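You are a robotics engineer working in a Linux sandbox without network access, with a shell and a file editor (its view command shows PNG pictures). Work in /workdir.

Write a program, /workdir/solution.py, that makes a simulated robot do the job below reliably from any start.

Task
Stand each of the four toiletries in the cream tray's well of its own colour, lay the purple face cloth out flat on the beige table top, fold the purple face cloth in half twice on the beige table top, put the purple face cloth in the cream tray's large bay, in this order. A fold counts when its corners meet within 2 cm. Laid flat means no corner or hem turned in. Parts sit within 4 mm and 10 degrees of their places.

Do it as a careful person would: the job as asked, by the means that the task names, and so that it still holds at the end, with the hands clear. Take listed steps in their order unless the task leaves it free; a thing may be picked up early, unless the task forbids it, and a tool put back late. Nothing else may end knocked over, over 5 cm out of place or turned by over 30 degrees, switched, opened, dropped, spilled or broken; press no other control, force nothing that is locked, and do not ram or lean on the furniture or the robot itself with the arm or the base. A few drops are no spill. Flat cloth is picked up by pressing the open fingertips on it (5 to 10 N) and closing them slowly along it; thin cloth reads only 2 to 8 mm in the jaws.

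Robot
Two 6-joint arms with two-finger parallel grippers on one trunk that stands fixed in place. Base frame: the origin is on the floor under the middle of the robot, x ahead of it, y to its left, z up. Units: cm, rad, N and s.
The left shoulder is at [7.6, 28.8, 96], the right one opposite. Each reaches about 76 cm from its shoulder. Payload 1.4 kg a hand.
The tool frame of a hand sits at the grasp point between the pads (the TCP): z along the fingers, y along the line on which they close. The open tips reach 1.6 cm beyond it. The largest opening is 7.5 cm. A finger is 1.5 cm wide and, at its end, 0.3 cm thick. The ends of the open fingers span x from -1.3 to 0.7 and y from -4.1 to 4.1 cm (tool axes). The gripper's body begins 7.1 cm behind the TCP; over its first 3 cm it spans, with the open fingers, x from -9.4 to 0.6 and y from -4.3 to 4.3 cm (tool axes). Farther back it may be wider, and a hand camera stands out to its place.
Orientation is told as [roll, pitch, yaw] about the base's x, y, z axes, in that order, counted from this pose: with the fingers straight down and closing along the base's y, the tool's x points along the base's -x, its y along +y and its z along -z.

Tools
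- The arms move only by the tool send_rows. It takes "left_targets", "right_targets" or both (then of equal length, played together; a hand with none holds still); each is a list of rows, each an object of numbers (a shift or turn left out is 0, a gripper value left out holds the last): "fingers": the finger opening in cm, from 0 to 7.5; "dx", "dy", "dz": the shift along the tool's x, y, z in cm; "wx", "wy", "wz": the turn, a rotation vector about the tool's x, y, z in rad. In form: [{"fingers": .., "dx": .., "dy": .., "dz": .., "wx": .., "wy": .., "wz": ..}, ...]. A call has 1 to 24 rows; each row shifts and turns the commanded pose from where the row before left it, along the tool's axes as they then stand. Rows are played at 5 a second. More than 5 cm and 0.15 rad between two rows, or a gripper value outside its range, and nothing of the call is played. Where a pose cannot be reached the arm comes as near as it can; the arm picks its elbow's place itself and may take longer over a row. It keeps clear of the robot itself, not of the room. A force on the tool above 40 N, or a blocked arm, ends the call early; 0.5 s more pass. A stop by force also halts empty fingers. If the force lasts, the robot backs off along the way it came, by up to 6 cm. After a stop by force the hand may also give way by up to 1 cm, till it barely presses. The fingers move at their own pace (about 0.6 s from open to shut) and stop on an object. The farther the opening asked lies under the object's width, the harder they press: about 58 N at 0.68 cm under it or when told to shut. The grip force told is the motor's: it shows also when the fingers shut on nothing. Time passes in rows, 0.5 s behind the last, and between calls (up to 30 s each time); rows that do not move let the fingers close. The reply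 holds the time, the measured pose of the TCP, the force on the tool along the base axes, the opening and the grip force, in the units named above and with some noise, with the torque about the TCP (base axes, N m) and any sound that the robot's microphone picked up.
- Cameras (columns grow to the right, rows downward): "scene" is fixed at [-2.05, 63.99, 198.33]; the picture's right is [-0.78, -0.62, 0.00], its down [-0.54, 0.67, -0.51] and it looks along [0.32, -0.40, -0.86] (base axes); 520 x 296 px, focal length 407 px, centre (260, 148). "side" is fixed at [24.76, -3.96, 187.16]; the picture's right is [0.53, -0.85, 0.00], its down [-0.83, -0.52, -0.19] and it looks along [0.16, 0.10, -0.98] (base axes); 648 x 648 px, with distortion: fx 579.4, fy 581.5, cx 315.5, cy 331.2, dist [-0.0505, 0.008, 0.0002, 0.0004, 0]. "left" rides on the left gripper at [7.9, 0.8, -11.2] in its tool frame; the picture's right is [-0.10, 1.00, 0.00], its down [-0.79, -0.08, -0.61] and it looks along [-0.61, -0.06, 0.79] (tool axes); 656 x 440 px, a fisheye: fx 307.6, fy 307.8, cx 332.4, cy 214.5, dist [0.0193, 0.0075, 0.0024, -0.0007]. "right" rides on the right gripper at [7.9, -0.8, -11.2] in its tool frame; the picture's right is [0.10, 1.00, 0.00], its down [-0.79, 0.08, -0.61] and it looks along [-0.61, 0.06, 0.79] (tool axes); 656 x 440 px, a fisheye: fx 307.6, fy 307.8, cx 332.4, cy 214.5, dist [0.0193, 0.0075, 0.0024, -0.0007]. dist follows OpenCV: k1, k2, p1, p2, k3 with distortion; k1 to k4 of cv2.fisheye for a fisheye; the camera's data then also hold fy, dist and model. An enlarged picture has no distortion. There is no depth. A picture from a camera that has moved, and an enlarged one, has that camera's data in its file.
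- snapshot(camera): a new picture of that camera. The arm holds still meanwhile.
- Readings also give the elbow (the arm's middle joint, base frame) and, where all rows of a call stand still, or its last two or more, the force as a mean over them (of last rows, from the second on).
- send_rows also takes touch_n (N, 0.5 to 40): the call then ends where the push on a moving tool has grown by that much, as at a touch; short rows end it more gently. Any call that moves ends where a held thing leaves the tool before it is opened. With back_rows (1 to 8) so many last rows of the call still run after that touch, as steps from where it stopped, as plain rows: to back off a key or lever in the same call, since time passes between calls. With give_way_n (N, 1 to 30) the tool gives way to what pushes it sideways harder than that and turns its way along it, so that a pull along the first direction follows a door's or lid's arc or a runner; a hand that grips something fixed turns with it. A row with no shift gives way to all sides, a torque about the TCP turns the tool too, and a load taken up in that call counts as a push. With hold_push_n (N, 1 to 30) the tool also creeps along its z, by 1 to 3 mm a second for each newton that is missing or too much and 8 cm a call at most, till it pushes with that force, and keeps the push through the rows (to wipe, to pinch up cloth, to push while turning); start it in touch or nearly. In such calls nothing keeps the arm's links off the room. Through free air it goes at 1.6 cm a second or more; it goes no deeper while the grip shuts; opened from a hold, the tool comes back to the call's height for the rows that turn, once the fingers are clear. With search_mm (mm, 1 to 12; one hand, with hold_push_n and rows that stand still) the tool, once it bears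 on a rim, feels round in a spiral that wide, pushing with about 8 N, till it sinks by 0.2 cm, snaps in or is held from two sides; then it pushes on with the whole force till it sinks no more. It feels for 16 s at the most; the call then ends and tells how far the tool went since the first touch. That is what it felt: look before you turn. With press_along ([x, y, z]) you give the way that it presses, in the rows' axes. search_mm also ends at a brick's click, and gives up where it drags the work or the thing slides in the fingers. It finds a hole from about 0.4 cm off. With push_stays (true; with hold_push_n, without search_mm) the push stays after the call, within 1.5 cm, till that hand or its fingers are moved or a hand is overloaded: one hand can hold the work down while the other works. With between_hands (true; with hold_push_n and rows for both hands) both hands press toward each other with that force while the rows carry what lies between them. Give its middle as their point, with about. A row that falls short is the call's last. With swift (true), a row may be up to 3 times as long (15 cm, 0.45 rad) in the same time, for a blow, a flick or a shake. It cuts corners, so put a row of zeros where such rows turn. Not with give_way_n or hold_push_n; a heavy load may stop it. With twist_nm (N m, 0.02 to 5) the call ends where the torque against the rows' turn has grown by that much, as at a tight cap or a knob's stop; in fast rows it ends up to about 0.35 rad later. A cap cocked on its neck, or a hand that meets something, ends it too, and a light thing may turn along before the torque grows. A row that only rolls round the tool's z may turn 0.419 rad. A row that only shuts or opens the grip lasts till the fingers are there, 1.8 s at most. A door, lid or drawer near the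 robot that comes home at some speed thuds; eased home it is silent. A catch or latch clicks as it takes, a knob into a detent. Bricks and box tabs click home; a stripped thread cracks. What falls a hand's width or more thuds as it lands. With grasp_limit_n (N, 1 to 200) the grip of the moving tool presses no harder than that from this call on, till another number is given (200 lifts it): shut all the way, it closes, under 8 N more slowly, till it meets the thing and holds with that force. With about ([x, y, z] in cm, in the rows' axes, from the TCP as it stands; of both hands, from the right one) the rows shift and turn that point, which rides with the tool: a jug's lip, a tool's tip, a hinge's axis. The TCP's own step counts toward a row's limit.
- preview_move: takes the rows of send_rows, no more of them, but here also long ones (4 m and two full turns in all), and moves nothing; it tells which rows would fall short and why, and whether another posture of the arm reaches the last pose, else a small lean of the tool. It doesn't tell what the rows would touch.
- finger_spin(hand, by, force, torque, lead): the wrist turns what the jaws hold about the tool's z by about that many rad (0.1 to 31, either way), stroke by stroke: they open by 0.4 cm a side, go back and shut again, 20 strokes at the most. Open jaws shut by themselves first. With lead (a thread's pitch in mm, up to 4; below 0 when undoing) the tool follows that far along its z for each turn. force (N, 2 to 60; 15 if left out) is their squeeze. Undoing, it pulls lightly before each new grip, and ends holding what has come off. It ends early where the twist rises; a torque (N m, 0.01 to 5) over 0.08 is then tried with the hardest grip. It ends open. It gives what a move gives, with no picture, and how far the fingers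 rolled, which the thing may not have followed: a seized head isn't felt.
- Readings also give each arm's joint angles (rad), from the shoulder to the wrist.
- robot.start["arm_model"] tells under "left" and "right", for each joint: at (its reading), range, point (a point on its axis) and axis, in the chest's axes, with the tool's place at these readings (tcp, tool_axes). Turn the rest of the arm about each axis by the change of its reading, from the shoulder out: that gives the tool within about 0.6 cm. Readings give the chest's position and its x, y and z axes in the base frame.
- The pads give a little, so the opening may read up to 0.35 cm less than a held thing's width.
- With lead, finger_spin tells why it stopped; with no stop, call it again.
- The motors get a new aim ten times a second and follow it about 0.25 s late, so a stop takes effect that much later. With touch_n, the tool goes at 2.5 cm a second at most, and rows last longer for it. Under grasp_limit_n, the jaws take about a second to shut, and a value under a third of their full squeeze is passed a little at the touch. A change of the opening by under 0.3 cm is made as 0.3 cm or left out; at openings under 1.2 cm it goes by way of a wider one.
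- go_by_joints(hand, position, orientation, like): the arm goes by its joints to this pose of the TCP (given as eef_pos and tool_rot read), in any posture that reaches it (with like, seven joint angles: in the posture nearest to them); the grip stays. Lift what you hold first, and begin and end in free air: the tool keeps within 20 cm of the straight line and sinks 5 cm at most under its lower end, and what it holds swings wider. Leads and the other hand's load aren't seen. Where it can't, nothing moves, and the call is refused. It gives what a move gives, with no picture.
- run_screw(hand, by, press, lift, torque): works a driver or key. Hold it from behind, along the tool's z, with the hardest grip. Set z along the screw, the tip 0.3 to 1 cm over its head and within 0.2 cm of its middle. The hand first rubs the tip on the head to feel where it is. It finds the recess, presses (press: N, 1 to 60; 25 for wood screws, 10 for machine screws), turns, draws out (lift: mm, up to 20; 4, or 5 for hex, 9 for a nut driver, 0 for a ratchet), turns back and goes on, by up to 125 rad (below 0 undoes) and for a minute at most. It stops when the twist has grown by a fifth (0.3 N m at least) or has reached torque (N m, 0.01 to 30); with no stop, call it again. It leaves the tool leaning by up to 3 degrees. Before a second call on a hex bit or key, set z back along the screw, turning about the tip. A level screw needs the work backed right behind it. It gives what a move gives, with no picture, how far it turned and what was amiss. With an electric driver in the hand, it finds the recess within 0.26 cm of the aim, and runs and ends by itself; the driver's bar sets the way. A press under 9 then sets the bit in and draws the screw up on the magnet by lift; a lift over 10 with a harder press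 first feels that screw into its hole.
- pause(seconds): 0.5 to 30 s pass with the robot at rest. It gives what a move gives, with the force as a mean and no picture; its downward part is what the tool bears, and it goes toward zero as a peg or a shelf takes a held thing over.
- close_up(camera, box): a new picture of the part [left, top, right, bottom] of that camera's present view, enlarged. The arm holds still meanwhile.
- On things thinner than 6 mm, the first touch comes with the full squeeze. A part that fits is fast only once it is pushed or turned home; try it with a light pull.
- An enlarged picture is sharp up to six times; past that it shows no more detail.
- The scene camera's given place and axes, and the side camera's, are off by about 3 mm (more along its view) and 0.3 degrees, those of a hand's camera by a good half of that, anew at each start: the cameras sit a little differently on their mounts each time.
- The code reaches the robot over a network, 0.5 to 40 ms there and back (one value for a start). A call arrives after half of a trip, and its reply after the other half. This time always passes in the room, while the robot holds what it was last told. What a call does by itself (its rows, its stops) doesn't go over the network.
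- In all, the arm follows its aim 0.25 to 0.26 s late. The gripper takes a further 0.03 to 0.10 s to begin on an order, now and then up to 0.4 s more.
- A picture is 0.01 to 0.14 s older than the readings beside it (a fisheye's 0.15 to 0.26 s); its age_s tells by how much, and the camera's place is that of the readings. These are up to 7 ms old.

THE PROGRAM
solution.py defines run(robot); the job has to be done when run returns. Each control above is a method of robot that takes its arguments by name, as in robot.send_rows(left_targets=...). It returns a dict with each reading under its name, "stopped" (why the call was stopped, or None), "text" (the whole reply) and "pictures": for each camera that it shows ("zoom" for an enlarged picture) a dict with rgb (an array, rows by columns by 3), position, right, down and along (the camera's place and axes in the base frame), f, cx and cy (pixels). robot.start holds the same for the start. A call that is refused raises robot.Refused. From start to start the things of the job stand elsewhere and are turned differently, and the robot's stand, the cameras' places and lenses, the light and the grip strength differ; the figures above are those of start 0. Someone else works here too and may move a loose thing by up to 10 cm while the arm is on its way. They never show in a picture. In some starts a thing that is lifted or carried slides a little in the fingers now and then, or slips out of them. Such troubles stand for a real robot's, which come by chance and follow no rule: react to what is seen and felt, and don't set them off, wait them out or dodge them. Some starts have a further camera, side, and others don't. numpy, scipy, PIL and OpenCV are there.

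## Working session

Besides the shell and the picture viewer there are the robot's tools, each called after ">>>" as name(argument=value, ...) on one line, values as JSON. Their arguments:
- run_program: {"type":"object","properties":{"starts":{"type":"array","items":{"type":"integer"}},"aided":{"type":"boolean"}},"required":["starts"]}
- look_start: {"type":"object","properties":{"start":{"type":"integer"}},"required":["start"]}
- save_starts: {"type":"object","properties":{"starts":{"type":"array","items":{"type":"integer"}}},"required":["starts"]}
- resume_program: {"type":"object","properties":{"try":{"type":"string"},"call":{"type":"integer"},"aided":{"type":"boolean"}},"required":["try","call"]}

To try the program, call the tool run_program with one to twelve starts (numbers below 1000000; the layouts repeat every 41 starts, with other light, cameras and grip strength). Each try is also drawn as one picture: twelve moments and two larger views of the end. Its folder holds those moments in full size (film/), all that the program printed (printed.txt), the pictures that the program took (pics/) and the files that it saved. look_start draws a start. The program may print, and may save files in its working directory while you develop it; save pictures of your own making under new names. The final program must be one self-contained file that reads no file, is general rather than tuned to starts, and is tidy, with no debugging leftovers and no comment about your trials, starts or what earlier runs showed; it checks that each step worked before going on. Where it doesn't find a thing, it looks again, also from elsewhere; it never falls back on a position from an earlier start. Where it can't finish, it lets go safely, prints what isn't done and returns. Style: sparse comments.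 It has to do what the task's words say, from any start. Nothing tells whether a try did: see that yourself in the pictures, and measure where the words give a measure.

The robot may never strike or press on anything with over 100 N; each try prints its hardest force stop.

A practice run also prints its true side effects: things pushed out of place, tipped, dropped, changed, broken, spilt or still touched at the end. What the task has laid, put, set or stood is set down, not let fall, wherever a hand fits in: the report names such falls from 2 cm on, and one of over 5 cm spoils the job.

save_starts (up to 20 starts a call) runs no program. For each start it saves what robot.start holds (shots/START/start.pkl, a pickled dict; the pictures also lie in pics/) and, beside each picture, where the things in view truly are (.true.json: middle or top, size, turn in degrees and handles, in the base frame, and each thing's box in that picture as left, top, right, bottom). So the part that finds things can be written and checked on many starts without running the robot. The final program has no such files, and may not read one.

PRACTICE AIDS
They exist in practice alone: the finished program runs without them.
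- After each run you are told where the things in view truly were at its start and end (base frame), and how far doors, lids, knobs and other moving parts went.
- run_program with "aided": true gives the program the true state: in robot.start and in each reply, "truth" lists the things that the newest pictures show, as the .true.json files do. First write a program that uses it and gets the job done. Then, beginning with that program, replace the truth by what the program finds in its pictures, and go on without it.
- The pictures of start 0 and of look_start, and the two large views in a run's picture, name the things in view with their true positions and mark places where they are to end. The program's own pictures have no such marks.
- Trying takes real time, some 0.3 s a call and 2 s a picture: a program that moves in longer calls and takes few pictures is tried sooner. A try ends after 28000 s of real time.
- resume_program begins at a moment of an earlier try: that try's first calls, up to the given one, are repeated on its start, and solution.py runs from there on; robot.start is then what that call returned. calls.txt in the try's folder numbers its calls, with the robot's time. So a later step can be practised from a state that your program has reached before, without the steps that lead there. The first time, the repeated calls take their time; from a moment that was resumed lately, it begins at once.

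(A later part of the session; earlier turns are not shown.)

```bash
cd /workdir && cat src/i_hands.py src/l_job.py src/m_run.py src/y_full.py src/x_trace.py
```

```text
LEANS = rad(np.arange(-15, 41, 5))


def awkwardness(lean, gap):
    """What it costs a hand on the table top to lean so and to have only this much room."""
    return np.where(gap > 0.1, np.maximum(lean, -3 * lean) + 0.5 / (np.clip(gap, 0.1, 1.5) + 0.3), np.inf)


def aimed(heading, lean, yaw):
    """Fingers leaning toward `heading`, and turned about themselves to face `yaw`."""
    return tool(heading, lean) @ turn(np.asarray(heading - yaw)[..., None] * UP)


def rolled(R, inward, roll):
    """Tool axes tipped so that the fingers point `inward` by this angle."""
    return turn(-roll * lifted(left_of(inward), 0)) @ R


def yielding(arm, xy, depth):
    """How far the soft arm slides outward when it is aimed `depth` under the table top."""
    return 0.022 * depth * (norm(xy - arm.kin.base) - 20) * unit(xy - arm.kin.base)


class ClothHands:
    """Looks at the cloth, pinches it, carries it and lets it go."""
    OPEN, EMPTY = 3.5, 0.135
    # layers: how far in they are pinned, the opening, the hand's roll before and after
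    SCOOPS = {2: (3.0, 5.0, rad([8, 14])), 4: (4.4, 6.0, rad([20, 30]))}

    def __init__(self, bot):
        self.bot, self.world = bot, bot.world

    def viewpoint(self, arm, centre, aside):
        """(cost, pose) from which this hand's camera takes in the cloth about `centre`."""
        side = np.sign(arm.kin.base[1])
        back, shift, yaw, lean = (a.ravel() for a in np.meshgrid([22, 18, 27, 33], np.array([0, 6, 13, -6]), rad([0, 20, 40, -15]), rad([20, 30])))
        yaw = -side * (yaw + 0.012 * aside)
        R = tool(yaw, lean)
        eye = centre + np.c_[-back, side * (aside + shift)]
        p = lifted(eye, 101.0) - (R @ CAMERA) * [1, 1, 0]
        cost = np.abs(back - 22 - 25 * (lean - 0.35)) / 10 + np.abs(shift) / 10 + np.abs(yaw - bearing(centre - eye) * 0.4) + lean
        cost[(arm.room(p, R, self.OPEN, elbow=0.7) < 2) | (norm(p[:, :2] - arm.kin.base) < 17)] = np.inf
        return cost.min(), (p[cost.argmin()], R[cost.argmin()])

    def observe(self, centre, z):
        """The cloth's whole outline at the height z, looked for about `centre`; None if it is not there."""
        bot, views, target = self.bot, [], centre
        for aside in (17, 22, 13):
            options = {arm: self.viewpoint(arm, target, aside) for arm in bot.arms}
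            if max(cost for cost, _ in options.values()) > 2.2:
                arm = min(bot.arms, key=lambda a: norm(target - a.kin.base))
                options = {arm: self.viewpoint(arm, target, 14 - aside)}
                if not np.isfinite(options[arm][0]):
                    options[arm] = 0, bot.lookout(arm, target, ahead=aside)
                bot.make_way(arm, options[arm][1][0])
            bot.go({arm: pose for arm, (_, pose) in options.items()}, fingers=7.5, rest=2)
            views += [bot.look(arm) for arm in options]
            outline = Outline(views, centre, z=z)
            if not outline.found:
                return None
            trace('outline', bot, outline)
            if outline.seen.mean() > 0.93:
                break
            centre = outline.centre
            target = (centre + outline.ring[~outline.seen].mean(0)) / 2
        return outline

    def pinch_axes(self, arm, xy, yaw=None, low=74.5):
        """(cost, tool axes) for a pinch at `xy` with both fingertips level, facing `yaw` or the reverse if possible."""
        heading = arm.heading(xy)
        wanted = heading if yaw is None else heading + wrap(yaw - heading, np.pi)
        yaws, leans = (a.ravel() for a in np.meshgrid(wanted + rad([0, -12, 12, -25, 25, -45, 45, -70, 70]), LEANS))
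        R = tool(yaws, leans)
        gap = np.min([arm.room(*by_tip(lifted(xy, z), R), self.OPEN, elbow=elbow) for z, elbow in ((low, 1.0), (81, 0.8))], 0)
        cost = awkwardness(leans, gap) + np.abs(yaws - wanted) - 0.28
        return cost.min(), R[cost.argmin()]

    def edge_axes(self, arm, spots, opening, roll=0.0, ignore=()):
        """(cost, level tool axes at the first spot) for each of the two ways to close across an edge
        that passes through the spots, [(xy, inward), ...]."""
        turns, leans = np.meshgrid([np.pi / 2, -np.pi / 2], LEANS)
        gap, low = 9.0, 74.5 + opening / 2 * math.sin(roll)
        for xy, inward in spots:
            R = rolled(tool(bearing(inward) + turns, leans), inward, roll)
            for z, elbow in ((low, 1.0), (81, 0.8)):
                gap = np.minimum(gap, arm.room(*by_tip(lifted(xy, z), R), opening, ignore, elbow))
        yaws = bearing(spots[0][1]) + turns
        cost = awkwardness(leans, gap) + 0.25 * np.abs(wrap(yaws - arm.heading(spots[0][0])))
        return [(cost[k, j], tool(yaws[k, j], leans[k, j])) for j, k in enumerate(cost.argmin(0)) if np.isfinite(cost[k, j])]

    def leans(self, arm, xy, inward, side, stops):
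        """What each of the LEANS costs a hand that closes across a hem and passes the stops, (way inward, height, roll, opening)."""
        yaw, gap = bearing(inward) + side * np.pi / 2, np.full(len(LEANS), 9.0)
        for s, z, roll, opening in stops:
            if gap.max() > 0.1:
                pose = by_tip(lifted(xy + s * inward, z), rolled(tool(yaw, LEANS), inward, roll))
                gap = np.minimum(gap, arm.room(*pose, opening, elbow=1.0 if z < 80 else 0.8))
        return awkwardness(LEANS, gap) + 0.15 * abs(wrap(yaw - arm.heading(xy)))

    def peek_pose(self, arm, corner, outward, slant=0.3):
        """(cost, pose) from which the hand's camera sees a corner closely and from outside, `slant` off the vertical."""
        swing, away, lean, z = (a.ravel() for a in np.meshgrid(rad([0, -15, 15, -30, 30, -45, 45, -70, 70]), [3, 0, 6, -2.3], rad([0, 12, 24]), [81.0, 84, 88]))
        yaw = bearing(-outward) + swing
        p, R = by_tip(lifted(corner - away[:, None] * toward(yaw), z), tool(yaw, lean))
        eye = p + R @ CAMERA - lifted(corner, TABLE_Z + 1)
        cost = np.abs(swing) + 2 * np.abs(np.arctan2(norm(eye[:, :2]), eye[:, 2]) - slant) + (z - 81) / 15 + 0.3 * lean
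        cost[arm.room(p, R, 7.5, flying=True) < 1] = np.inf
        return cost.min(), (p[cost.argmin()], R[cost.argmin()])

    def peek(self, corners):
        """Enlarged views of corners, [(xy, outward), ...]."""
        bot, views = self.bot, []
        choices = [min(((*self.peek_pose(arm, *corner), arm) for arm in bot.arms), key=lambda choice: choice[0]) for corner in corners]
        if not all(np.isfinite(cost) for cost, _, _ in choices):
            raise Trouble('a corner cannot be looked at')
        together = len({arm for _, _, arm in choices}) == 2
        if together:
            bot.go({arm: pose for _, pose, arm in choices}, fingers=7.5, rest=2)
        for (xy, outward), (_, pose, arm) in zip(corners, choices):
            if not together:
                bot.make_way(arm, xy)
                bot.go({arm: pose}, fingers=7.5, rest=2)
            views.append(bot.enlarge(arm, lifted(xy - 2 * outward, TABLE_Z + 1), 6.0))
            trace('peek', bot, views[-1], xy, outward)
        return views

    def apart(self, poses):
        """The clearance between the two hands at these poses."""
        (a, ra), (b, rb) = (arm.balls(arm.kin.inverse(p, R)[0], self.OPEN) for arm, (p, R) in poses.items())
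        return (norm(a[:, None] - b) - ra[:, None] - rb).min()

    def hover(self, spots, opening=7.5):
        """Takes the hands over their spots, {arm: (xy, tool axes)}, and gives their views."""
        bot = self.bot
        goals = {arm: by_tip(lifted(xy, 81.0), R) for arm, (xy, R) in spots.items()}
        if len(goals) == 1:
            bot.make_way(*goals.keys(), *(g[0] for g in goals.values()))
        if any(arm.room(*pose, opening) < 0.5 for arm, pose in goals.items()):
            opening = self.OPEN
        bot.go(goals, fingers=opening, rest=2)
        return {arm: bot.look(arm) for arm in goals}

    def close_on(self, spots, opening=OPEN, lightly=0.0):
        """Presses the open fingertips on the cloth and shuts them. Gives the hands that caught nothing."""
        bot = self.bot
        depths = {arm: min(1.7, 1.7 * (norm(xy - arm.kin.base) / 45) ** 2 - lightly) if lightly else 1.7 for arm, (xy, _) in spots.items()}
        bot.play({arm: [by_tip(lifted(xy, 77.0), R)] for arm, (xy, R) in spots.items()}, step=2.5, fingers=opening, rest=1)
        bot.play({arm: [by_tip(lifted(xy, 75.2), R), by_tip(lifted(xy, 74.3), R), by_tip(lifted(xy - yielding(arm, xy, depths[arm]), TABLE_Z - depths[arm]), R)]
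                  for arm, (xy, R) in spots.items()}, step=1.5, rest=1, press=True)
        bot.grip(spots, 0.0)
        trace('pinch', bot, spots)
        return [arm for arm in spots if arm.opening < self.EMPTY]

    def pinch(self, corners, inset=2.0, lightly=0.0):
        """Pinches the cloth at its corners, {arm: (corner, tool axes)}. Gives the corners as they were last seen."""
        bot, todo, corners = self.bot, list(corners), dict(corners)
        for attempt in range(4):
            spots = {arm: (corners[arm][0].at + inset * corners[arm][0].inward, corners[arm][1]) for arm in todo}
            if attempt:
                bot.grip(todo, self.OPEN)
                bot.rise({arm: arm.pose[0][2] + 6.5 for arm in todo})
                for arm, (xy, R) in spots.items():
                    spots[arm] = xy, self.along_weave(arm, corners[arm][0], xy, R)
                    bot.play({arm: [by_tip(lifted(xy, 81.0), spots[arm][1])]}, fingers=7.5, rest=2)
            views = {arm: bot.look(arm) for arm in todo} if attempt else self.hover(spots)
            for arm, view in views.items():
                old, R = corners[arm][0], spots[arm][1]
                close = Outline([view], old.at, 16)
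                corner = close.nearest(old.at, 3.0) if close.found else None
                trace('close', bot, arm, close, old, corner)
                if corner is None and not (close.found and norm(close.ring - old.at).min() < 1.5):
                    raise Trouble('the cloth has shifted')
                corners[arm] = corner or old, R
                spots[arm] = corners[arm][0].at + (inset + 0.3 * attempt) * corners[arm][0].inward, R
            todo = self.close_on(spots, lightly=lightly * (attempt < 2))
            if not todo:
                return {arm: corner for arm, (corner, _) in corners.items()}
        raise Trouble('the fingers catch no cloth')

    def along_weave(self, arm, corner, xy, R):
        """Other axes than R that close along an edge of the corner, as the cloth pleats best that way; R if there are none."""
        other = self.bot.other(arm)
        for edge in sorted(corner.edges, key=lambda edge: abs(abs(wrap(bearing(edge) - facing(R), np.pi)) - 1.0)):
            cost, axes = self.pinch_axes(arm, xy, bearing(edge))
            if np.isfinite(cost) and self.apart({arm: by_tip(lifted(xy, 76), axes), other: other.pose}) > 3:
                return axes
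        return R

    def scoop(self, arm, edge, inward, R, layers):
        """Takes hold of all layers at a hem: one finger pins them while the other comes in along the table top."""
        bot, depth, (pin, opening, rolls) = self.bot, 1.5, self.SCOOPS[layers]
        view = self.hover({arm: (edge + (pin - opening / 2) * inward, rolled(R, inward, rolls[0]))})[arm]
        shift = hem_shift(view, edge, inward)
        if shift is None:
            raise Trouble('the cloth has shifted')

        def pose(width, z):
            roll = math.asin(min(opening * math.sin(rolls[0]) / max(width, 1), math.sin(rolls[1])))
            xy = edge + (shift + pin - width / 2) * inward
            return by_tip(lifted(xy - yielding(arm, xy, max(TABLE_Z - z, 0)), z + max(width, 1) / 2 * math.sin(roll)), rolled(R, inward, roll))

        widths = np.linspace(opening, 0, 9)
        bot.play({arm: [pose(opening, 78.2)]}, step=2.5, fingers=opening, rest=1)
        done = (bot.play({arm: [pose(opening, z) for z in (75.4, 74.4, TABLE_Z - depth)]}, step=1.5, rest=1, press=True)
                and bot.play({arm: [pose(w, TABLE_Z - depth) for w in widths[1:]]}, fingers=widths, rest=3, press=True))
        trace('scoop', bot, {arm: (edge + shift * inward, inward, R)})
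        if not done or not 0.3 < arm.opening < 2.5:
            self.slip_out(arm, -2 * inward, opening)
            raise Trouble('the fingers did not get all layers')

    def reaching(self, arm, tip, yaw):
        """The pose with the fingertips at `tip`, facing `yaw`, that leans the least; None if there is none."""
        heading, leans = arm.heading(tip), np.arange(0, 1.0, 0.03)
        p, R = by_tip(tip, aimed(heading, leans, heading + np.clip(wrap(yaw - heading), -1.85, 1.85)))
        q, margin = arm.kin.inverse(p, R)
        good = (margin > 0.16) & (q[:, 2] > (0.95 if tip[2] < 80 else 0.8))
        return (p[good.argmax()], R[good.argmax()]) if good.any() else None

    def carrying(self, arm, tip, yaw):
        """Like `reaching`, but gives up some of the yaw or of the distance where need be."""
        tip, heading = np.asarray(tip, float), arm.heading(tip)
        for short, share in itertools.product(np.arange(0, 7.0), (1, 0.6, 0)):
            pose = self.reaching(arm, tip - lifted(short * toward(heading), 0), heading + share * wrap(yaw - heading))
            if pose:
                return pose
        raise Trouble(f'the {arm.name} hand does not reach that far')

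    def carry(self, ways, step=2.5, rest=0):
        """Moves hands that hold cloth through their poses, {arm: [pose, ...]}."""
        for _ in range(4):
            if self.bot.play(ways, step=step, rest=rest, press=True) or any(arm.opening < self.EMPTY for arm in ways):
                break
            if self.bot.forced:
                raise Trouble(f'stopped with the cloth: {self.bot.stopped}')
            done = min(np.argmin([norm(p - arm.pose[0]) for p, _ in way]) for arm, way in ways.items())
            ways = {arm: way[min(done + ('short' in self.bot.stopped), len(way) - 1):] for arm, way in ways.items()}
        if any(arm.opening < self.EMPTY for arm in ways):
            raise Trouble('the cloth has left the fingers')

    def release(self, arms):
        self.bot.grip(arms, self.OPEN)
        self.bot.rise({arm: arm.pose[0][2] + 7 for arm in arms}, step=2.5)

    def slip_out(self, arm, way, opening):
        """Lets go of a scooped hem, drawing the lower finger from under it."""
        self.bot.move(arm, arm.pose[0] + lifted(way, 0), fingers=opening, rest=2)
        self.bot.rise({arm: arm.pose[0][2] + 7}, step=2.5)

    def slide(self, xy, way, top):
        """Presses the open fingertips on a stack of this height and slides it along."""
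        bot = self.bot
        cost, R, arm = min(((*self.pinch_axes(arm, xy, bearing(way), top), arm) for arm in bot.arms), key=lambda option: option[0])
        if not np.isfinite(cost):
            raise Trouble('the cloth cannot be reached')
        self.hover({arm: (xy, R)})
        stops = [(xy, top + 1.5), (xy, top - 2.0), (xy + way, top - 2.0)]
< truncated lines 259-439 >
...np.r_[end - 6.5 * body, bearing(body)], within(np.r_[edge, bearing(inward)], self.open_corners))
            self.stowed, self.centre = True, placed(self.world.pose('kit'), [BAY_X, 0])
        return plans

    def step(self):
        """Does the next thing; True once the cloth lies folded in the bay."""
        self.hands.let_go()
        outline = self.look()
        shown = self.folds_shown(outline)
        trace('stage', self.bot, self.folds, shown, self.side)
        self.stowed = self.in_bay(outline)
        if self.stowed and self.folds == 2:
            return self.settle_in_bay(outline)
        if not self.folds and self.tray.make_room(outline):
            return False
        place = best_place(self.bot, self.world.pose('red') if 'red' in self.world.known else None)[1]
        if shown == 0 and self.fold_once(outline, place):
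            return False
        if shown == 1 and self.folds and self.inspect(outline) and self.fold_twice(outline):
            return False
        if shown == 2 and self.folds == 2 and self.inspect(outline) and self.stow(outline):
            return False
        if self.folds:
            self.flattener.begin(self.open_corners)
        layered, self.folds = shown or self.folds * (outline.area < 0.62 * CLOTH_SIDE ** 2 / max(self.folds, 1)), 0
        self.centre = self.flattener.advance(outline, place, layered)
        return False


def persist(step, tries):
    """Repeats a step till it gets through and reports nothing left to do."""
    for _ in range(tries):
        try:
            if step() is not False:
                return True
        except (Trouble, ValueError, IndexError, np.linalg.LinAlgError) as trouble:
            trace('trouble', None, trouble)
        except Hopeless as reason:
            print(reason)
            break
    return False


CLOTH_STEPS = 36


def run(robot):
    bot = Bot(robot)
    toiletries = Toiletries(bot)
    persist(toiletries.survey, 3)
    stood = persist(toiletries.step, 40)
    persist(toiletries.free_hands, 6)
    trace('bottles', bot)

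    cloth = Cloth(bot, np.median(toiletries.cloth, 0) if len(toiletries.cloth) else None)
    if not persist(cloth.step, CLOTH_STEPS):
        print('Not done: the cloth does not lie folded twice in the bay.')
    persist(cloth.hands.let_go, 3)
    if not persist(cloth.tray.put_back, 5):
        print('Not done: the red tray is not back in its place.')
    persist(cloth.hands.let_go, 3)

    if not (stood and persist(toiletries.step, 12)):
        persist(toiletries.free_hands, 6)
        print('Not done: not seen standing in its well:', ', '.join(sorted(set(TOILETRIES) - bot.world.filled)) or 'unchecked')
    for arm in bot.arms:
        persist(lambda: bot.park(arm), 2)


_run, CLOTH_STEPS = run, 11


def run(robot):
    spy(robot)
    try:
        _run(robot)
    except Exception:
        print(traceback.format_exc()[-600:])
    if corners() is not None:
        say('END', spread4(), cs(), truth_bottles())
    print(_S['t'], _S['calls'], round(time.time() - _S['t0']))


import pickle, time, traceback
_log = open('log.txt', 'w') if __name__ != '__main__' else None
_S = dict(t=0, n=0, T={}, t0=time.time(), calls=0)
np.set_printoptions(suppress=True, linewidth=200, precision=2)
NAMES = dict(blue='shower gel bottle', orange='shampoo bottle', pink='hand cream jar', green='deodorant stick')


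def say(*a):
    _log.write('%5.1f ' % _S['t'] + ' '.join(str(round(x, 2) if isinstance(x, float) else x) for x in a) + '\n'); _log.flush()


def spy(robot):
    for name in ('send_rows', 'snapshot', 'pause', 'close_up'):
        def wrapped(_f=getattr(robot, name), **k):
            r = _f(**k); _S['calls'] += 1
            for t in r.get('truth', []): _S['T'][t['name']] = t
            _S['t'] = r.get('time_s', _S['t'])
            return r
        setattr(robot, name, wrapped)
    for t in robot.start.get('truth', []): _S['T'][t['name']] = t


def draw(o,C=None,size=300,half=24,marks=()):
    g=np.stack(np.meshgrid(np.linspace(half,-half,size),np.linspace(half,-half,size)),-1)[...,::-1]+o.centre
    im=np.zeros((size,size,3))
    for v in o.views[::-1]:
        s=v.at(v.raw,lifted(g,74.3));ok=np.isfinite(s[...,0])&((v.at(v.hidden,lifted(g,74.3))<.5)|(im.sum(2)==0));im[ok]=s[ok]
    im=im.astype(np.uint8).copy();px=lambda p:tuple(((half-(np.array(p)[:2]-o.centre))[::-1]*size/2/half).astype(int).tolist())
    for p,s in zip(o.ring[::3],o.seen[::3]):im[min(max(px(p)[1],0),size-1),min(max(px(p)[0],0),size-1)]=(0,255,0) if s else (255,0,0)
    for c in o.corners:cv2.circle(im,px(c.at),3,(0,255,255),1);cv2.putText(im,'%.0f'%(10*c.squareness),px(c.at-3*c.inward),0,.4,(0,0,0),1)
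    if C is not None:
        for i,p in enumerate(C):cv2.circle(im,px(p),2,(255,255,0),-1);cv2.putText(im,str(i),px(np.array(p[:2])+[.5,-.7]),0,.35,(255,255,0),1)
    for p in marks:cv2.drawMarker(im,px(p),(255,0,0),1,8,1)
    return im


def corners():
    return np.array(_S['T']['purple face cloth']['own_corners']) if 'purple face cloth' in _S['T'] else None


def keep(im, tag):
    _S['k'] = _S.get('k', 0) + 1
    cv2.imwrite('c%02d_%s.png' % (_S['k'], tag), np.ascontiguousarray(im[:, :, ::-1]))
    return _S['k']


def trace(kind, bot, *a):
    if kind == 'send':
        rows, reply = a
        say('  send', _S['calls'], [(m.name[0], len(r), m.pose[0].round(2).tolist(), m.opening, m.force.round().tolist()) for m, r in rows.items()], (bot.stopped or '')[:110])
        if _S.get('cine'):
            cine(bot, _S['cine'])
    elif kind == 'look':
        arm, v = a; _S['n'] += 1; W = bot.world
        pickle.dump(dict(x=W.x, known=W.known, filled=W.filled, loose=W.loose, leaflet=W.leaflet, cov=W.cov, slack=arm.slack, calls=_S['calls'], origin=v.origin, axes=v.axes, tint=v.tint, arm=arm.name, pose=arm.pose, held=arm.held,
                         pic=dict(rgb=cv2.imencode('.jpg', v.raw[:, :, ::-1], [1, 97])[1], f=v.focal[0], fy=v.focal[1], cx=v.centre[0], cy=v.centre[1], dist=v.dist), T=_S['T']), open('v%03d.pkl' % _S['n'], 'wb'))
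        say(' look', _S['n'], arm.name, [len(g[1]) for g in v.fit.lines], v.confirms, 'kit', W.pose('kit'), 'red', W.pose('red'), 'sl', np.degrees(arm.slack).round(1), 'real', round(time.time() - _S['t0']))
    elif kind == 'load':
        arm, v, foot, axis, share = a; c = arm.held[0]; t = _S['T'].get(NAMES[c]); k = _S['T'].get('cream shower kit tray')
        seat = placed(bot.world.pose('kit'), well(c)); extra = ''
        if t and k: extra = 'true', np.array(t['centre'][:2]) - placed(np.r_[k['centre'][:2], rad(k['yaw'])], well(c)), t.get('foot_top_z'), t.get('tilt')
        say(' load', c, 'off', foot[:2] - seat, 'z', foot[2], 'tilt', np.degrees(axis[:2]), 'moved', foot - arm.load()[1], 'share', share, *extra)
    elif kind == 'outline':
        o = a[0]; k = keep(draw(o, corners()), 'o'); t = _S['T'].get('purple face cloth', {})
        pickle.dump(dict(ring=o.ring, seen=o.seen, T=t, views=list(range(_S['n'] - len(o.views) + 1, _S['n'] + 1)), centre=o.centre), open('o%02d.pkl' % k, 'wb'))
        say('OUTLINE', k, 'seen', o.seen.mean(), 'area', o.area / CLOTH_SIDE ** 2, 'open', t.get('lies_open'), t.get('own_corners'), 'call', _S['calls'])
    elif kind == 'close':
        arm, o, old, c = a
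        if o.found:
            o.centre = old.at; k = keep(draw(o, corners(), half=8, marks=[old.at]), 'n')
        say(' close', arm.name, _S.get('k'), 'shift', c and c.at - old.at, c and c.squareness, 'true', corners() is not None and norm(corners()[:, :2] - (c or old).at).min())
    elif kind == 'pinch':
        say(' PINCH', [(m.name[0], m.opening, (m.tip - lifted(xy, 0)).round(1).tolist(), m.force.round().tolist(), round(math.degrees(facing(R))), round(math.degrees(math.acos(min(1, -R[2, 2]))))) for m, (xy, R) in a[0].items()])
    elif kind == 'under':
        arm, o, end, c = a
        if o.found:
            o.centre = end; keep(draw(o, corners(), half=8, marks=[end]), 'u')
        say(' under', arm.name, _S.get('k'), 'shift', c and c.at - end, c and c.squareness, 'true', cs())
    elif kind == 'laid':
        say(' laid', [(m.name[0], (m.tip - lifted(xy, 0)).round(1).tolist()) for m, xy in a[0].items()], cs())
    elif kind == 'lower':
        say(' LOWER', _S['calls'], [(m.name[0], l and round(float(l), 2), round(float(a[1][m]), 1), m.opening) for m, l in a[0].items()], 'view', _S['n'], cs())
    elif kind == 'scoop':
        say(' SCOOP', [(m.name[0], m.opening, round(float((m.tip[:2] - e) @ i), 1), round(math.degrees(facing(R))), round(math.degrees(math.acos(min(1, -R[2, 2])))), m.force.round().tolist()) for m, (e, i, R) in a[0].items()], cs())
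    elif kind == 'peek':
        v, xy, outward = a; _S['k'] = _S.get('k', 0) + 1; p = dict(v.picture); p['rgb'] = cv2.imencode('.png', p['rgb'][:, :, ::-1])[1]
        pickle.dump(dict(pic=p, C=corners(), at=xy, outward=outward, tint=v.tint, view=_S['n'], stage=_S.get('stage')), open('z%02d.pkl' % _S['k'], 'wb'))
        say(' peek', _S['k'], xy, (v.picture['position'] - lifted(xy, 75)).round(1))
    elif kind == 'mid':
        if corners() is None: return
        spots, ahead = a; c = corners()[:, :2]
        if min(m.opening for m in spots) > 2:
            q = near_and_far(c); _S['idx'] = np.array([[norm(c - p).argmin() for p in pair] for pair in q]); _S['mids'] = q.mean(0)
        say(' MID', [(m.name[0], 'aim', round(float((xy - mid) @ ahead), 2), 'tip', round(float((m.tip[:2] - mid) @ ahead), 2), round(float((m.tip[:2] - mid) @ left_of(ahead)), 1), m.opening) for (m, (xy, R)), mid in zip(spots.items(), _S['mids'])], 'sides', norm(c[_S['idx'][0]] - c[_S['idx'][1]]), 'z', corners()[_S['idx'].ravel(), 2], 'view', _S['n'])
    elif kind == 'bottles':
        say('BOTTLES', _S['calls'], truth_bottles())
    elif kind == 'glance':
        if _S.get('filming'): [bot.look(m) for m in bot.arms]
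    elif kind == 'film':
        if _S.get('filming'):
            film(bot.robot, a[0][:2] - [8, 0], 20, cam='scene')
    elif kind == 'stage':
        _S['stage'] = a
        say('STAGE', _S['calls'], *a, corners() is not None and spread4(), cs())
        if a[0] and 'idx' in _S: say('FOLD', a[0], *(fold1() if a[0] == 1 else fold2(a[2])))
    elif kind == 'trouble':
        say('TROUBLE', _S['calls'], str(a[0])[:150], '' if isinstance(a[0], Trouble) else traceback.format_exc()[-900:])
    else:
        say(kind, _S['calls'], *a)


def cs():
    c = corners()
    return None if c is None else c.round(1).tolist()


def truth_bottles():
    k = _S['T'].get('cream shower kit tray')
    return k and {c: ((np.array(_S['T'][n]['centre'][:2]) - placed(np.r_[k['centre'][:2], rad(k['yaw'])], well(c))).round(1).tolist(), _S['T'][n]['foot_top_z'][0]) for c, n in NAMES.items()}


def film(robot, centre, half=22, tag='f', cam=None):
    cam = cam or ('side' if _S.get('side', True) else 'scene')
    if cam not in _S:
        try:
            _S[cam] = robot.snapshot(camera=cam)['pictures'][cam]
        except robot.Refused:
            _S['side'] = False
            return film(robot, centre, half, tag)
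    p = _S[cam]
    d = lifted(centre, 77) - p['position']; z = d @ p['along']
    u, v, s = p['cx'] + p['f'] * (d @ p['right']) / z, p['cy'] + p['f'] * (d @ p['down']) / z, p['f'] * half / z
    h, w = p['rgb'].shape[:2]
    im = robot.close_up(camera=cam, box=[int(max(u - s, 0)), int(max(v - s, 0)), int(min(u + s, w)), int(min(v + s, h))])['pictures']['zoom']['rgb']
    k = keep(cv2.resize(im, None, fx=400 / max(im.shape), fy=400 / max(im.shape), interpolation=cv2.INTER_AREA), tag)
    say('FILM', k, {a: b for a, b in _S['T'].get('purple face cloth', {}).items() if a not in ('name', 'corners')})


def revive(robot, run, call=10 ** 9):
    import glob
    spy(robot)
    robot.start['pictures'] = pickle.load(open('/workdir/shots/0/start.pkl', 'rb'))['pictures']
    bot = Bot(robot); W = bot.world
    ds = [pickle.load(open(f, 'rb')) for f in sorted(glob.glob('/workdir/runs/%s/v*.pkl' % run))]
    d = [d for d in ds if d.get('calls', 0) <= call][-1]
    W.x, W.known, W.filled, W.loose, W.leaflet = d['x'], d['known'], d['filled'], d.get('loose', {}), d.get('leaflet')
    W.cov = d.get('cov', np.diag(np.square(([0.002] * 6 + [0.002] * 3 + [0.1] * 3) * 2 + [0.1, 0.1, 0.001] + [0.1, 0.1, 0.005] * 2)))
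    for arm in bot.arms:
        arm.tint = [e['tint'] for e in ds if e['arm'] == arm.name][0]
    return bot


def spread4():
    c = corners()[:, :2]
    D = np.sort([norm(a - b) for a, b in itertools.combinations(c, 2)])
    return D.round(1).tolist()


def variant():
    import os
    for k in range(1000):
        try:
            os.mkdir('/workdir/view/lock%d' % k)
            return k
        except FileExistsError:
            pass


def layers(order, way):
    """corners L1..L4 relative to L1: (u away from the robot, v outward, z)"""
    c = corners()[list(order)]; d = c[:, :2] - c[0, :2]; u = left_of(way) * np.sign(left_of(way)[0])
    return 'L1', c[0].round(1).tolist(), 'L2..4', np.c_[d @ u, d @ way, c[:, 2]][1:].round(1).tolist(), 'spread', spread4()[-1]


def zoom_dump(bot, arm, view, c, half=4.5, tag='z'):
    uv = view.project(c); h = half * view.focal[0] / norm(c - view.origin)
    box = np.clip([uv[0] - h, uv[1] - h, uv[0] + h, uv[1] + h], 0, [656, 440] * 2).astype(int).tolist()
    z = bot.robot.close_up(camera=arm.name, box=box)['pictures']['zoom']
    _S['k'] = _S.get('k', 0) + 1
    pickle.dump(dict(rgb=cv2.imencode('.png', z['rgb'][:, :, ::-1])[1], f=z['f'], cx=z['cx'], cy=z['cy'], origin=view.origin, axes=view.axes, C=corners(), at=c, tint=view.tint, tag=tag, view=_S['n']), open('z%02d.pkl' % _S['k'], 'wb'))
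    return z


def own(order):
    """like layers, in the frame of the stack's own lower sheet is not known: distances only"""
    c = corners()[list(order)]
    return {'%d%d' % (i + 1, j + 1): round(float(norm(c[i, :2] - c[j, :2])), 1) for i, j in itertools.combinations(range(4), 2)}, c.round(1).tolist()


def cine(bot, arm, box=(150, 60, 510, 420)):
    time.sleep(0.25)
    im = bot.robot.close_up(camera=arm.name, box=list(box))['pictures']['zoom']['rgb']
    k = keep(np.clip(cv2.resize(im, (420, 420), interpolation=cv2.INTER_AREA) * 1.3, 0, 255).astype(np.uint8), 'c')
    say('CINE', k, arm.tip.round(1).tolist(), arm.opening, corners()[list(_S['order'])].round(1).tolist(), spread4()[-1])


def fold1():
    """top corner minus bottom corner, left and right: (u away from the robot, v to the left, z)"""
    c = corners(); top, bottom = c[_S['idx'][0]], c[_S['idx'][1]]
    v = unit((bottom[0] - bottom[1])[:2]); d = (top - bottom)[:, :2]
    return np.c_[d @ -left_of(v), d @ v, top[:, 2], bottom[:, 2]].round(1).tolist(), 'hems', norm((top[0] - top[1])[:2]).round(1), norm((bottom[0] - bottom[1])[:2]).round(1), 'idx', _S['idx'].ravel()


def fold2(side):
    """side: the lifted one (0 left); L1..L4"""
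    (t0, t1), (b0, b1) = _S['idx'] if side == 0 else _S['idx'][:, ::-1]
    return layers((b1, t1, t0, b0), np.array([0, -1.0 if side == 0 else 1.0]))
```

```bash
cd /workdir && tail -22 src/i_hands.py; cat src/l_job.py
```

```text
        if not np.isfinite(cost):
            raise Trouble('the cloth cannot be reached')
        self.hover({arm: (xy, R)})
        stops = [(xy, top + 1.5), (xy, top - 2.0), (xy + way, top - 2.0)]
        bot.play({arm: [by_tip(lifted(at, z), R) for at, z in stops]}, step=1.0, fingers=self.OPEN, rest=2)
        bot.rise({arm: arm.pose[0][2] + 7}, step=2.5)

    def let_go(self):
        """Lays down whatever a failed step has left in the fingers."""
        arms = [arm for arm in self.bot.arms if arm.opening < 2.0]
        holding = [arm for arm in arms if arm.opening >= self.EMPTY and arm.tip[2] > 79]
        ways = {}
        for arm in holding:
            for z in (76.0, 80.0, 88.0):
                pose = self.reaching(arm, lifted([max(arm.tip[0] - 0.4 * (arm.tip[2] - z), 31), arm.tip[1]], z), facing(arm.pose[1]))
                if pose and arm.room(*pose, self.OPEN) > 0.3:
                    ways[arm] = [pose]
                    break
        if ways:
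            self.bot.play(ways, step=2.5)
        if arms:
            self.release(arms)


class RedTray:
    """Slides the emptied red tray out of the cloth's way, and back."""

    def __init__(self, hands):
        self.hands, self.bot, self.world = hands, hands.bot, hands.world
        self.home, self.slides = None, 0

    def make_room(self, outline):
        """Slides the tray toward the table's edge or along it, if the cloth's place gains by that; tells whether it did."""
        world = self.world
        if 'red' not in world.known or self.slides > 5:
            return False
        pose = world.pose('red')
        self.home = pose if self.home is None else self.home
        score, square = best_place(self.bot, pose)[0], pose[2] - wrap(pose[2], np.pi / 2)
        limit = min(world.pose('table')[1] - TABLE_SIZE[1] / 2 + 4.8, pose[1])
        goals = [[pose[0], y, square] for y in np.linspace(pose[1], limit, 6)[1:]] + [[x, pose[1], square] for x in (64, 67)]
        gains = [(best_place(self.bot, goal)[0] - score - 0.015 * norm(goal - pose), goal) for goal in np.array(goals)
                 if all(box_distance(within(at, outline.ring), RED_HALF).min() > 0 for at in np.linspace(pose, goal, 8)[1:]) and self.grips(goal)]
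        gain, goal = max(gains, key=lambda g: g[0], default=(0, None))
        if gain > 0.45:
            self.slides += 1
            self.slide(goal)
        return gain > 0.45

    def put_back(self):
        """True once the tray is seen where it stood."""
        if self.home is None:
            return True
        self.bot.watch({self.bot.right: self.world.pose('red')[:2]})
        pose = self.world.pose('red')
        if norm(pose[:2] - self.home[:2]) < 2.0 and abs(wrap(pose[2] - self.home[2], np.pi / 2)) < 0.2:
            return True
        self.slide(self.home)
        return False

    def grips(self, goal):
        """(cost, place on the rim, tool axes) for each grip that can slide the tray to `goal`."""
        world, options = self.world, []
        for outward in circle(4):
            rim = outward * (RED_HALF - 0.25)
            spots = [(placed(at, rim), at[:2] - placed(at, outward)) for at in (world.pose('red'), goal)]
            if min(world.on_table(xy) for xy, _ in spots) > 3:
                options += [(cost + 0.5 * spots[0][1][1], rim, R) for cost, R in self.hands.edge_axes(self.bot.right, spots, 3.0, ignore=['red'])]
        return options

    def slide(self, goal):
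        bot, hands, world, arm = self.bot, self.hands, self.world, self.bot.right
        pose = world.pose('red')
        goal = np.r_[goal[:2], pose[2] + wrap(goal[2] - pose[2], np.pi / 2)]
        _, rim, R = min(self.grips(goal), key=lambda option: option[0], default=[None] * 3)
        if rim is None:
            raise Trouble('the red tray cannot be gripped')
        view = hands.hover({arm: (placed(pose, rim), R)})[arm]
        seen = world.pose('red')
        if norm(seen[:2] - pose[:2]) > 2 or abs(seen[2] - pose[2]) > 0.2:
            raise Trouble('the red tray has moved')
        xy = placed(seen, rim)
        bot.play({arm: [by_tip(lifted(xy, z), R) for z in (77.5, 75.5, 74.5)]}, step=2.0, fingers=3.0, rest=1)
        bot.grip([arm], 0.0)
        trace('rim', bot, arm.opening, arm.tip, xy, view.confirms)
        if not 0.1 < arm.opening < 1.2:
            raise Trouble('the fingers missed the red tray')
        grip, z = within(seen, arm.tip), arm.tip[2] + 0.15
        way = [by_tip(lifted(placed(at, grip), z), turn((at[2] - seen[2]) * UP) @ R) for at in np.linspace(seen, goal, 6)[1:]]
        bot.play({arm: way}, step=1.5, rest=2)
        world.put('red', goal)
        hands.release([arm])
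        bot.look(arm)


class Cloth:
    """Takes the cloth from flat over the two folds into the bay, and starts over where a look shows a step has failed."""

    def __init__(self, bot, centre):
        self.bot, self.world, self.hands = bot, bot.world, ClothHands(bot)
        self.flattener, self.folder, self.tray = Flattener(self.hands), Folder(self.hands), RedTray(self.hands)
        self.centre = centre
        self.folds, self.side, self.open_corners = 0, 0, np.zeros((0, 2))
        self.stowed, self.nudges = False, 0

    def look(self):
        z = FLOOR_Z + 1.5 if self.stowed else TABLE_Z + 0.3
        outline = None if self.centre is None else self.hands.observe(self.centre, z)
        views = self.bot.scan()
        while outline is None:
            view = next(views, None)
            if view is None:
                raise Hopeless('the cloth is not found')
            glimpse = Outline([view], view.origin, 60)
            if glimpse.found:
                outline = self.hands.observe(glimpse.centre, z)
        self.centre = outline.centre
        return outline

    @staticmethod
    def folds_shown(outline):
        """How often the cloth is folded in half, if its outline is a clean rectangle of such a size; else None."""
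        corners, gaps = outline.box()
        lengths = np.sort(norm(corners - np.roll(corners, 1, 0)))
        whole, half = np.abs(lengths - CLOTH_SIDE) < 1.5, np.abs(lengths - CLOTH_SIDE / 2 - 0.9) < 2.2
        trace('shape', None, lengths, gaps, outline.area / CLOTH_SIDE ** 2)
        if whole.all() and gaps.max() < 0.9 and outline.area > 0.95 * CLOTH_SIDE ** 2:
            return 0
        if half[:2].all() and whole[2:].all() and gaps.max() < 2.0:
            return 1
        return 2 if half.all() and gaps.max() < 2.4 else None

    def in_bay(self, outline):
        local = within(self.world.pose('kit'), outline.centre) - [BAY_X, 0]
        return abs(local[0]) < 5 and abs(local[1]) < 10

    def inspect(self, outline):
        corners = outline.box()[0]
        spots = []
        for xy in self.open_corners:
            k = norm(corners - xy).argmin()
            spots.append((corners[k], unit(unit(corners[k] - corners[k - 1]) + unit(corners[k] - corners[k - 3]))))
        try:
            self.hands.peek(spots)
        except Trouble:
            pass
        return True

    def settle_in_bay(self, outline):
        """True if the stack is clear of the bay's walls; else slides it toward the middle."""
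        kit = self.world.pose('kit')
        local = within(kit, outline.ring) - [BAY_X, 0]
        low, high = np.percentile(local, [3, 97], axis=0)
        over = np.maximum(high, -low) - BAY_HALF
        trace('bay', None, low, high)
        if over.max() < 0.3 or self.nudges == 3:
            return self.inspect(outline)
        self.nudges += 1
        self.hands.slide(outline.centre, placed(kit, -np.clip((low + high) / 2, -3, 3) * (over > -1)) - kit[:2], FLOOR_Z + 2.4)
        return False

    def fold_once(self, outline, place):
        plan = self.folder.first_fold_plan(outline, place)
        if plan:
            end, self.side = plan[2:]
            self.folds, self.open_corners = 1, placed(end, np.array([[-14, 14.7], [-14, -14.7]]))
            self.folder.first_fold(*plan)
            self.centre = placed(end, [-7, 0])
        return plan

    def fold_twice(self, outline):
        corners = outline.box()[0]
        plans = self.folder.second_fold_plans(corners, self.side) or self.folder.second_fold_plans(corners, 1 - self.side)
        if plans:
            end = plans[0][4]
            self.folder.second_fold(plans[0])
            self.folds, self.open_corners, self.centre = 2, end[:1], (outline.centre + end.mean(0)) / 2
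        return plans

    def stow(self, outline):
        plans = self.folder.stow_plans(outline.box()[0], self.open_corners[0])
        if plans:
            self.folder.stow(plans[0])
            _, _, edge, inward, _, end, body, _ = plans[0]
            self.open_corners = placed(np.r_[end - 6.5 * body, bearing(body)], within(np.r_[edge, bearing(inward)], self.open_corners))
            self.stowed, self.centre = True, placed(self.world.pose('kit'), [BAY_X, 0])
        return plans

    def step(self):
        """Does the next thing; True once the cloth lies folded in the bay."""
        self.hands.let_go()
        outline = self.look()
        shown = self.folds_shown(outline)
        trace('stage', self.bot, self.folds, shown, self.side)
        self.stowed = self.in_bay(outline)
        if self.stowed and self.folds == 2:
            return self.settle_in_bay(outline)
        if not self.folds and self.tray.make_room(outline):
            return False
        place = best_place(self.bot, self.world.pose('red') if 'red' in self.world.known else None)[1]
        if shown == 0 and self.fold_once(outline, place):
            return False
        if shown == 1 and self.folds and self.inspect(outline) and self.fold_twice(outline):
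            return False
        if shown == 2 and self.folds == 2 and self.inspect(outline) and self.stow(outline):
            return False
        if self.folds:
            self.flattener.begin(self.open_corners)
        layered, self.folds = shown or self.folds * (outline.area < 0.62 * CLOTH_SIDE ** 2 / max(self.folds, 1)), 0
        self.centre = self.flattener.advance(outline, place, layered)
        return False


def persist(step, tries):
    """Repeats a step till it gets through and reports nothing left to do."""
    for _ in range(tries):
        try:
            if step() is not False:
                return True
        except (Trouble, ValueError, IndexError, np.linalg.LinAlgError) as trouble:
            trace('trouble', None, trouble)
        except Hopeless as reason:
            print(reason)
            break
    return False
```

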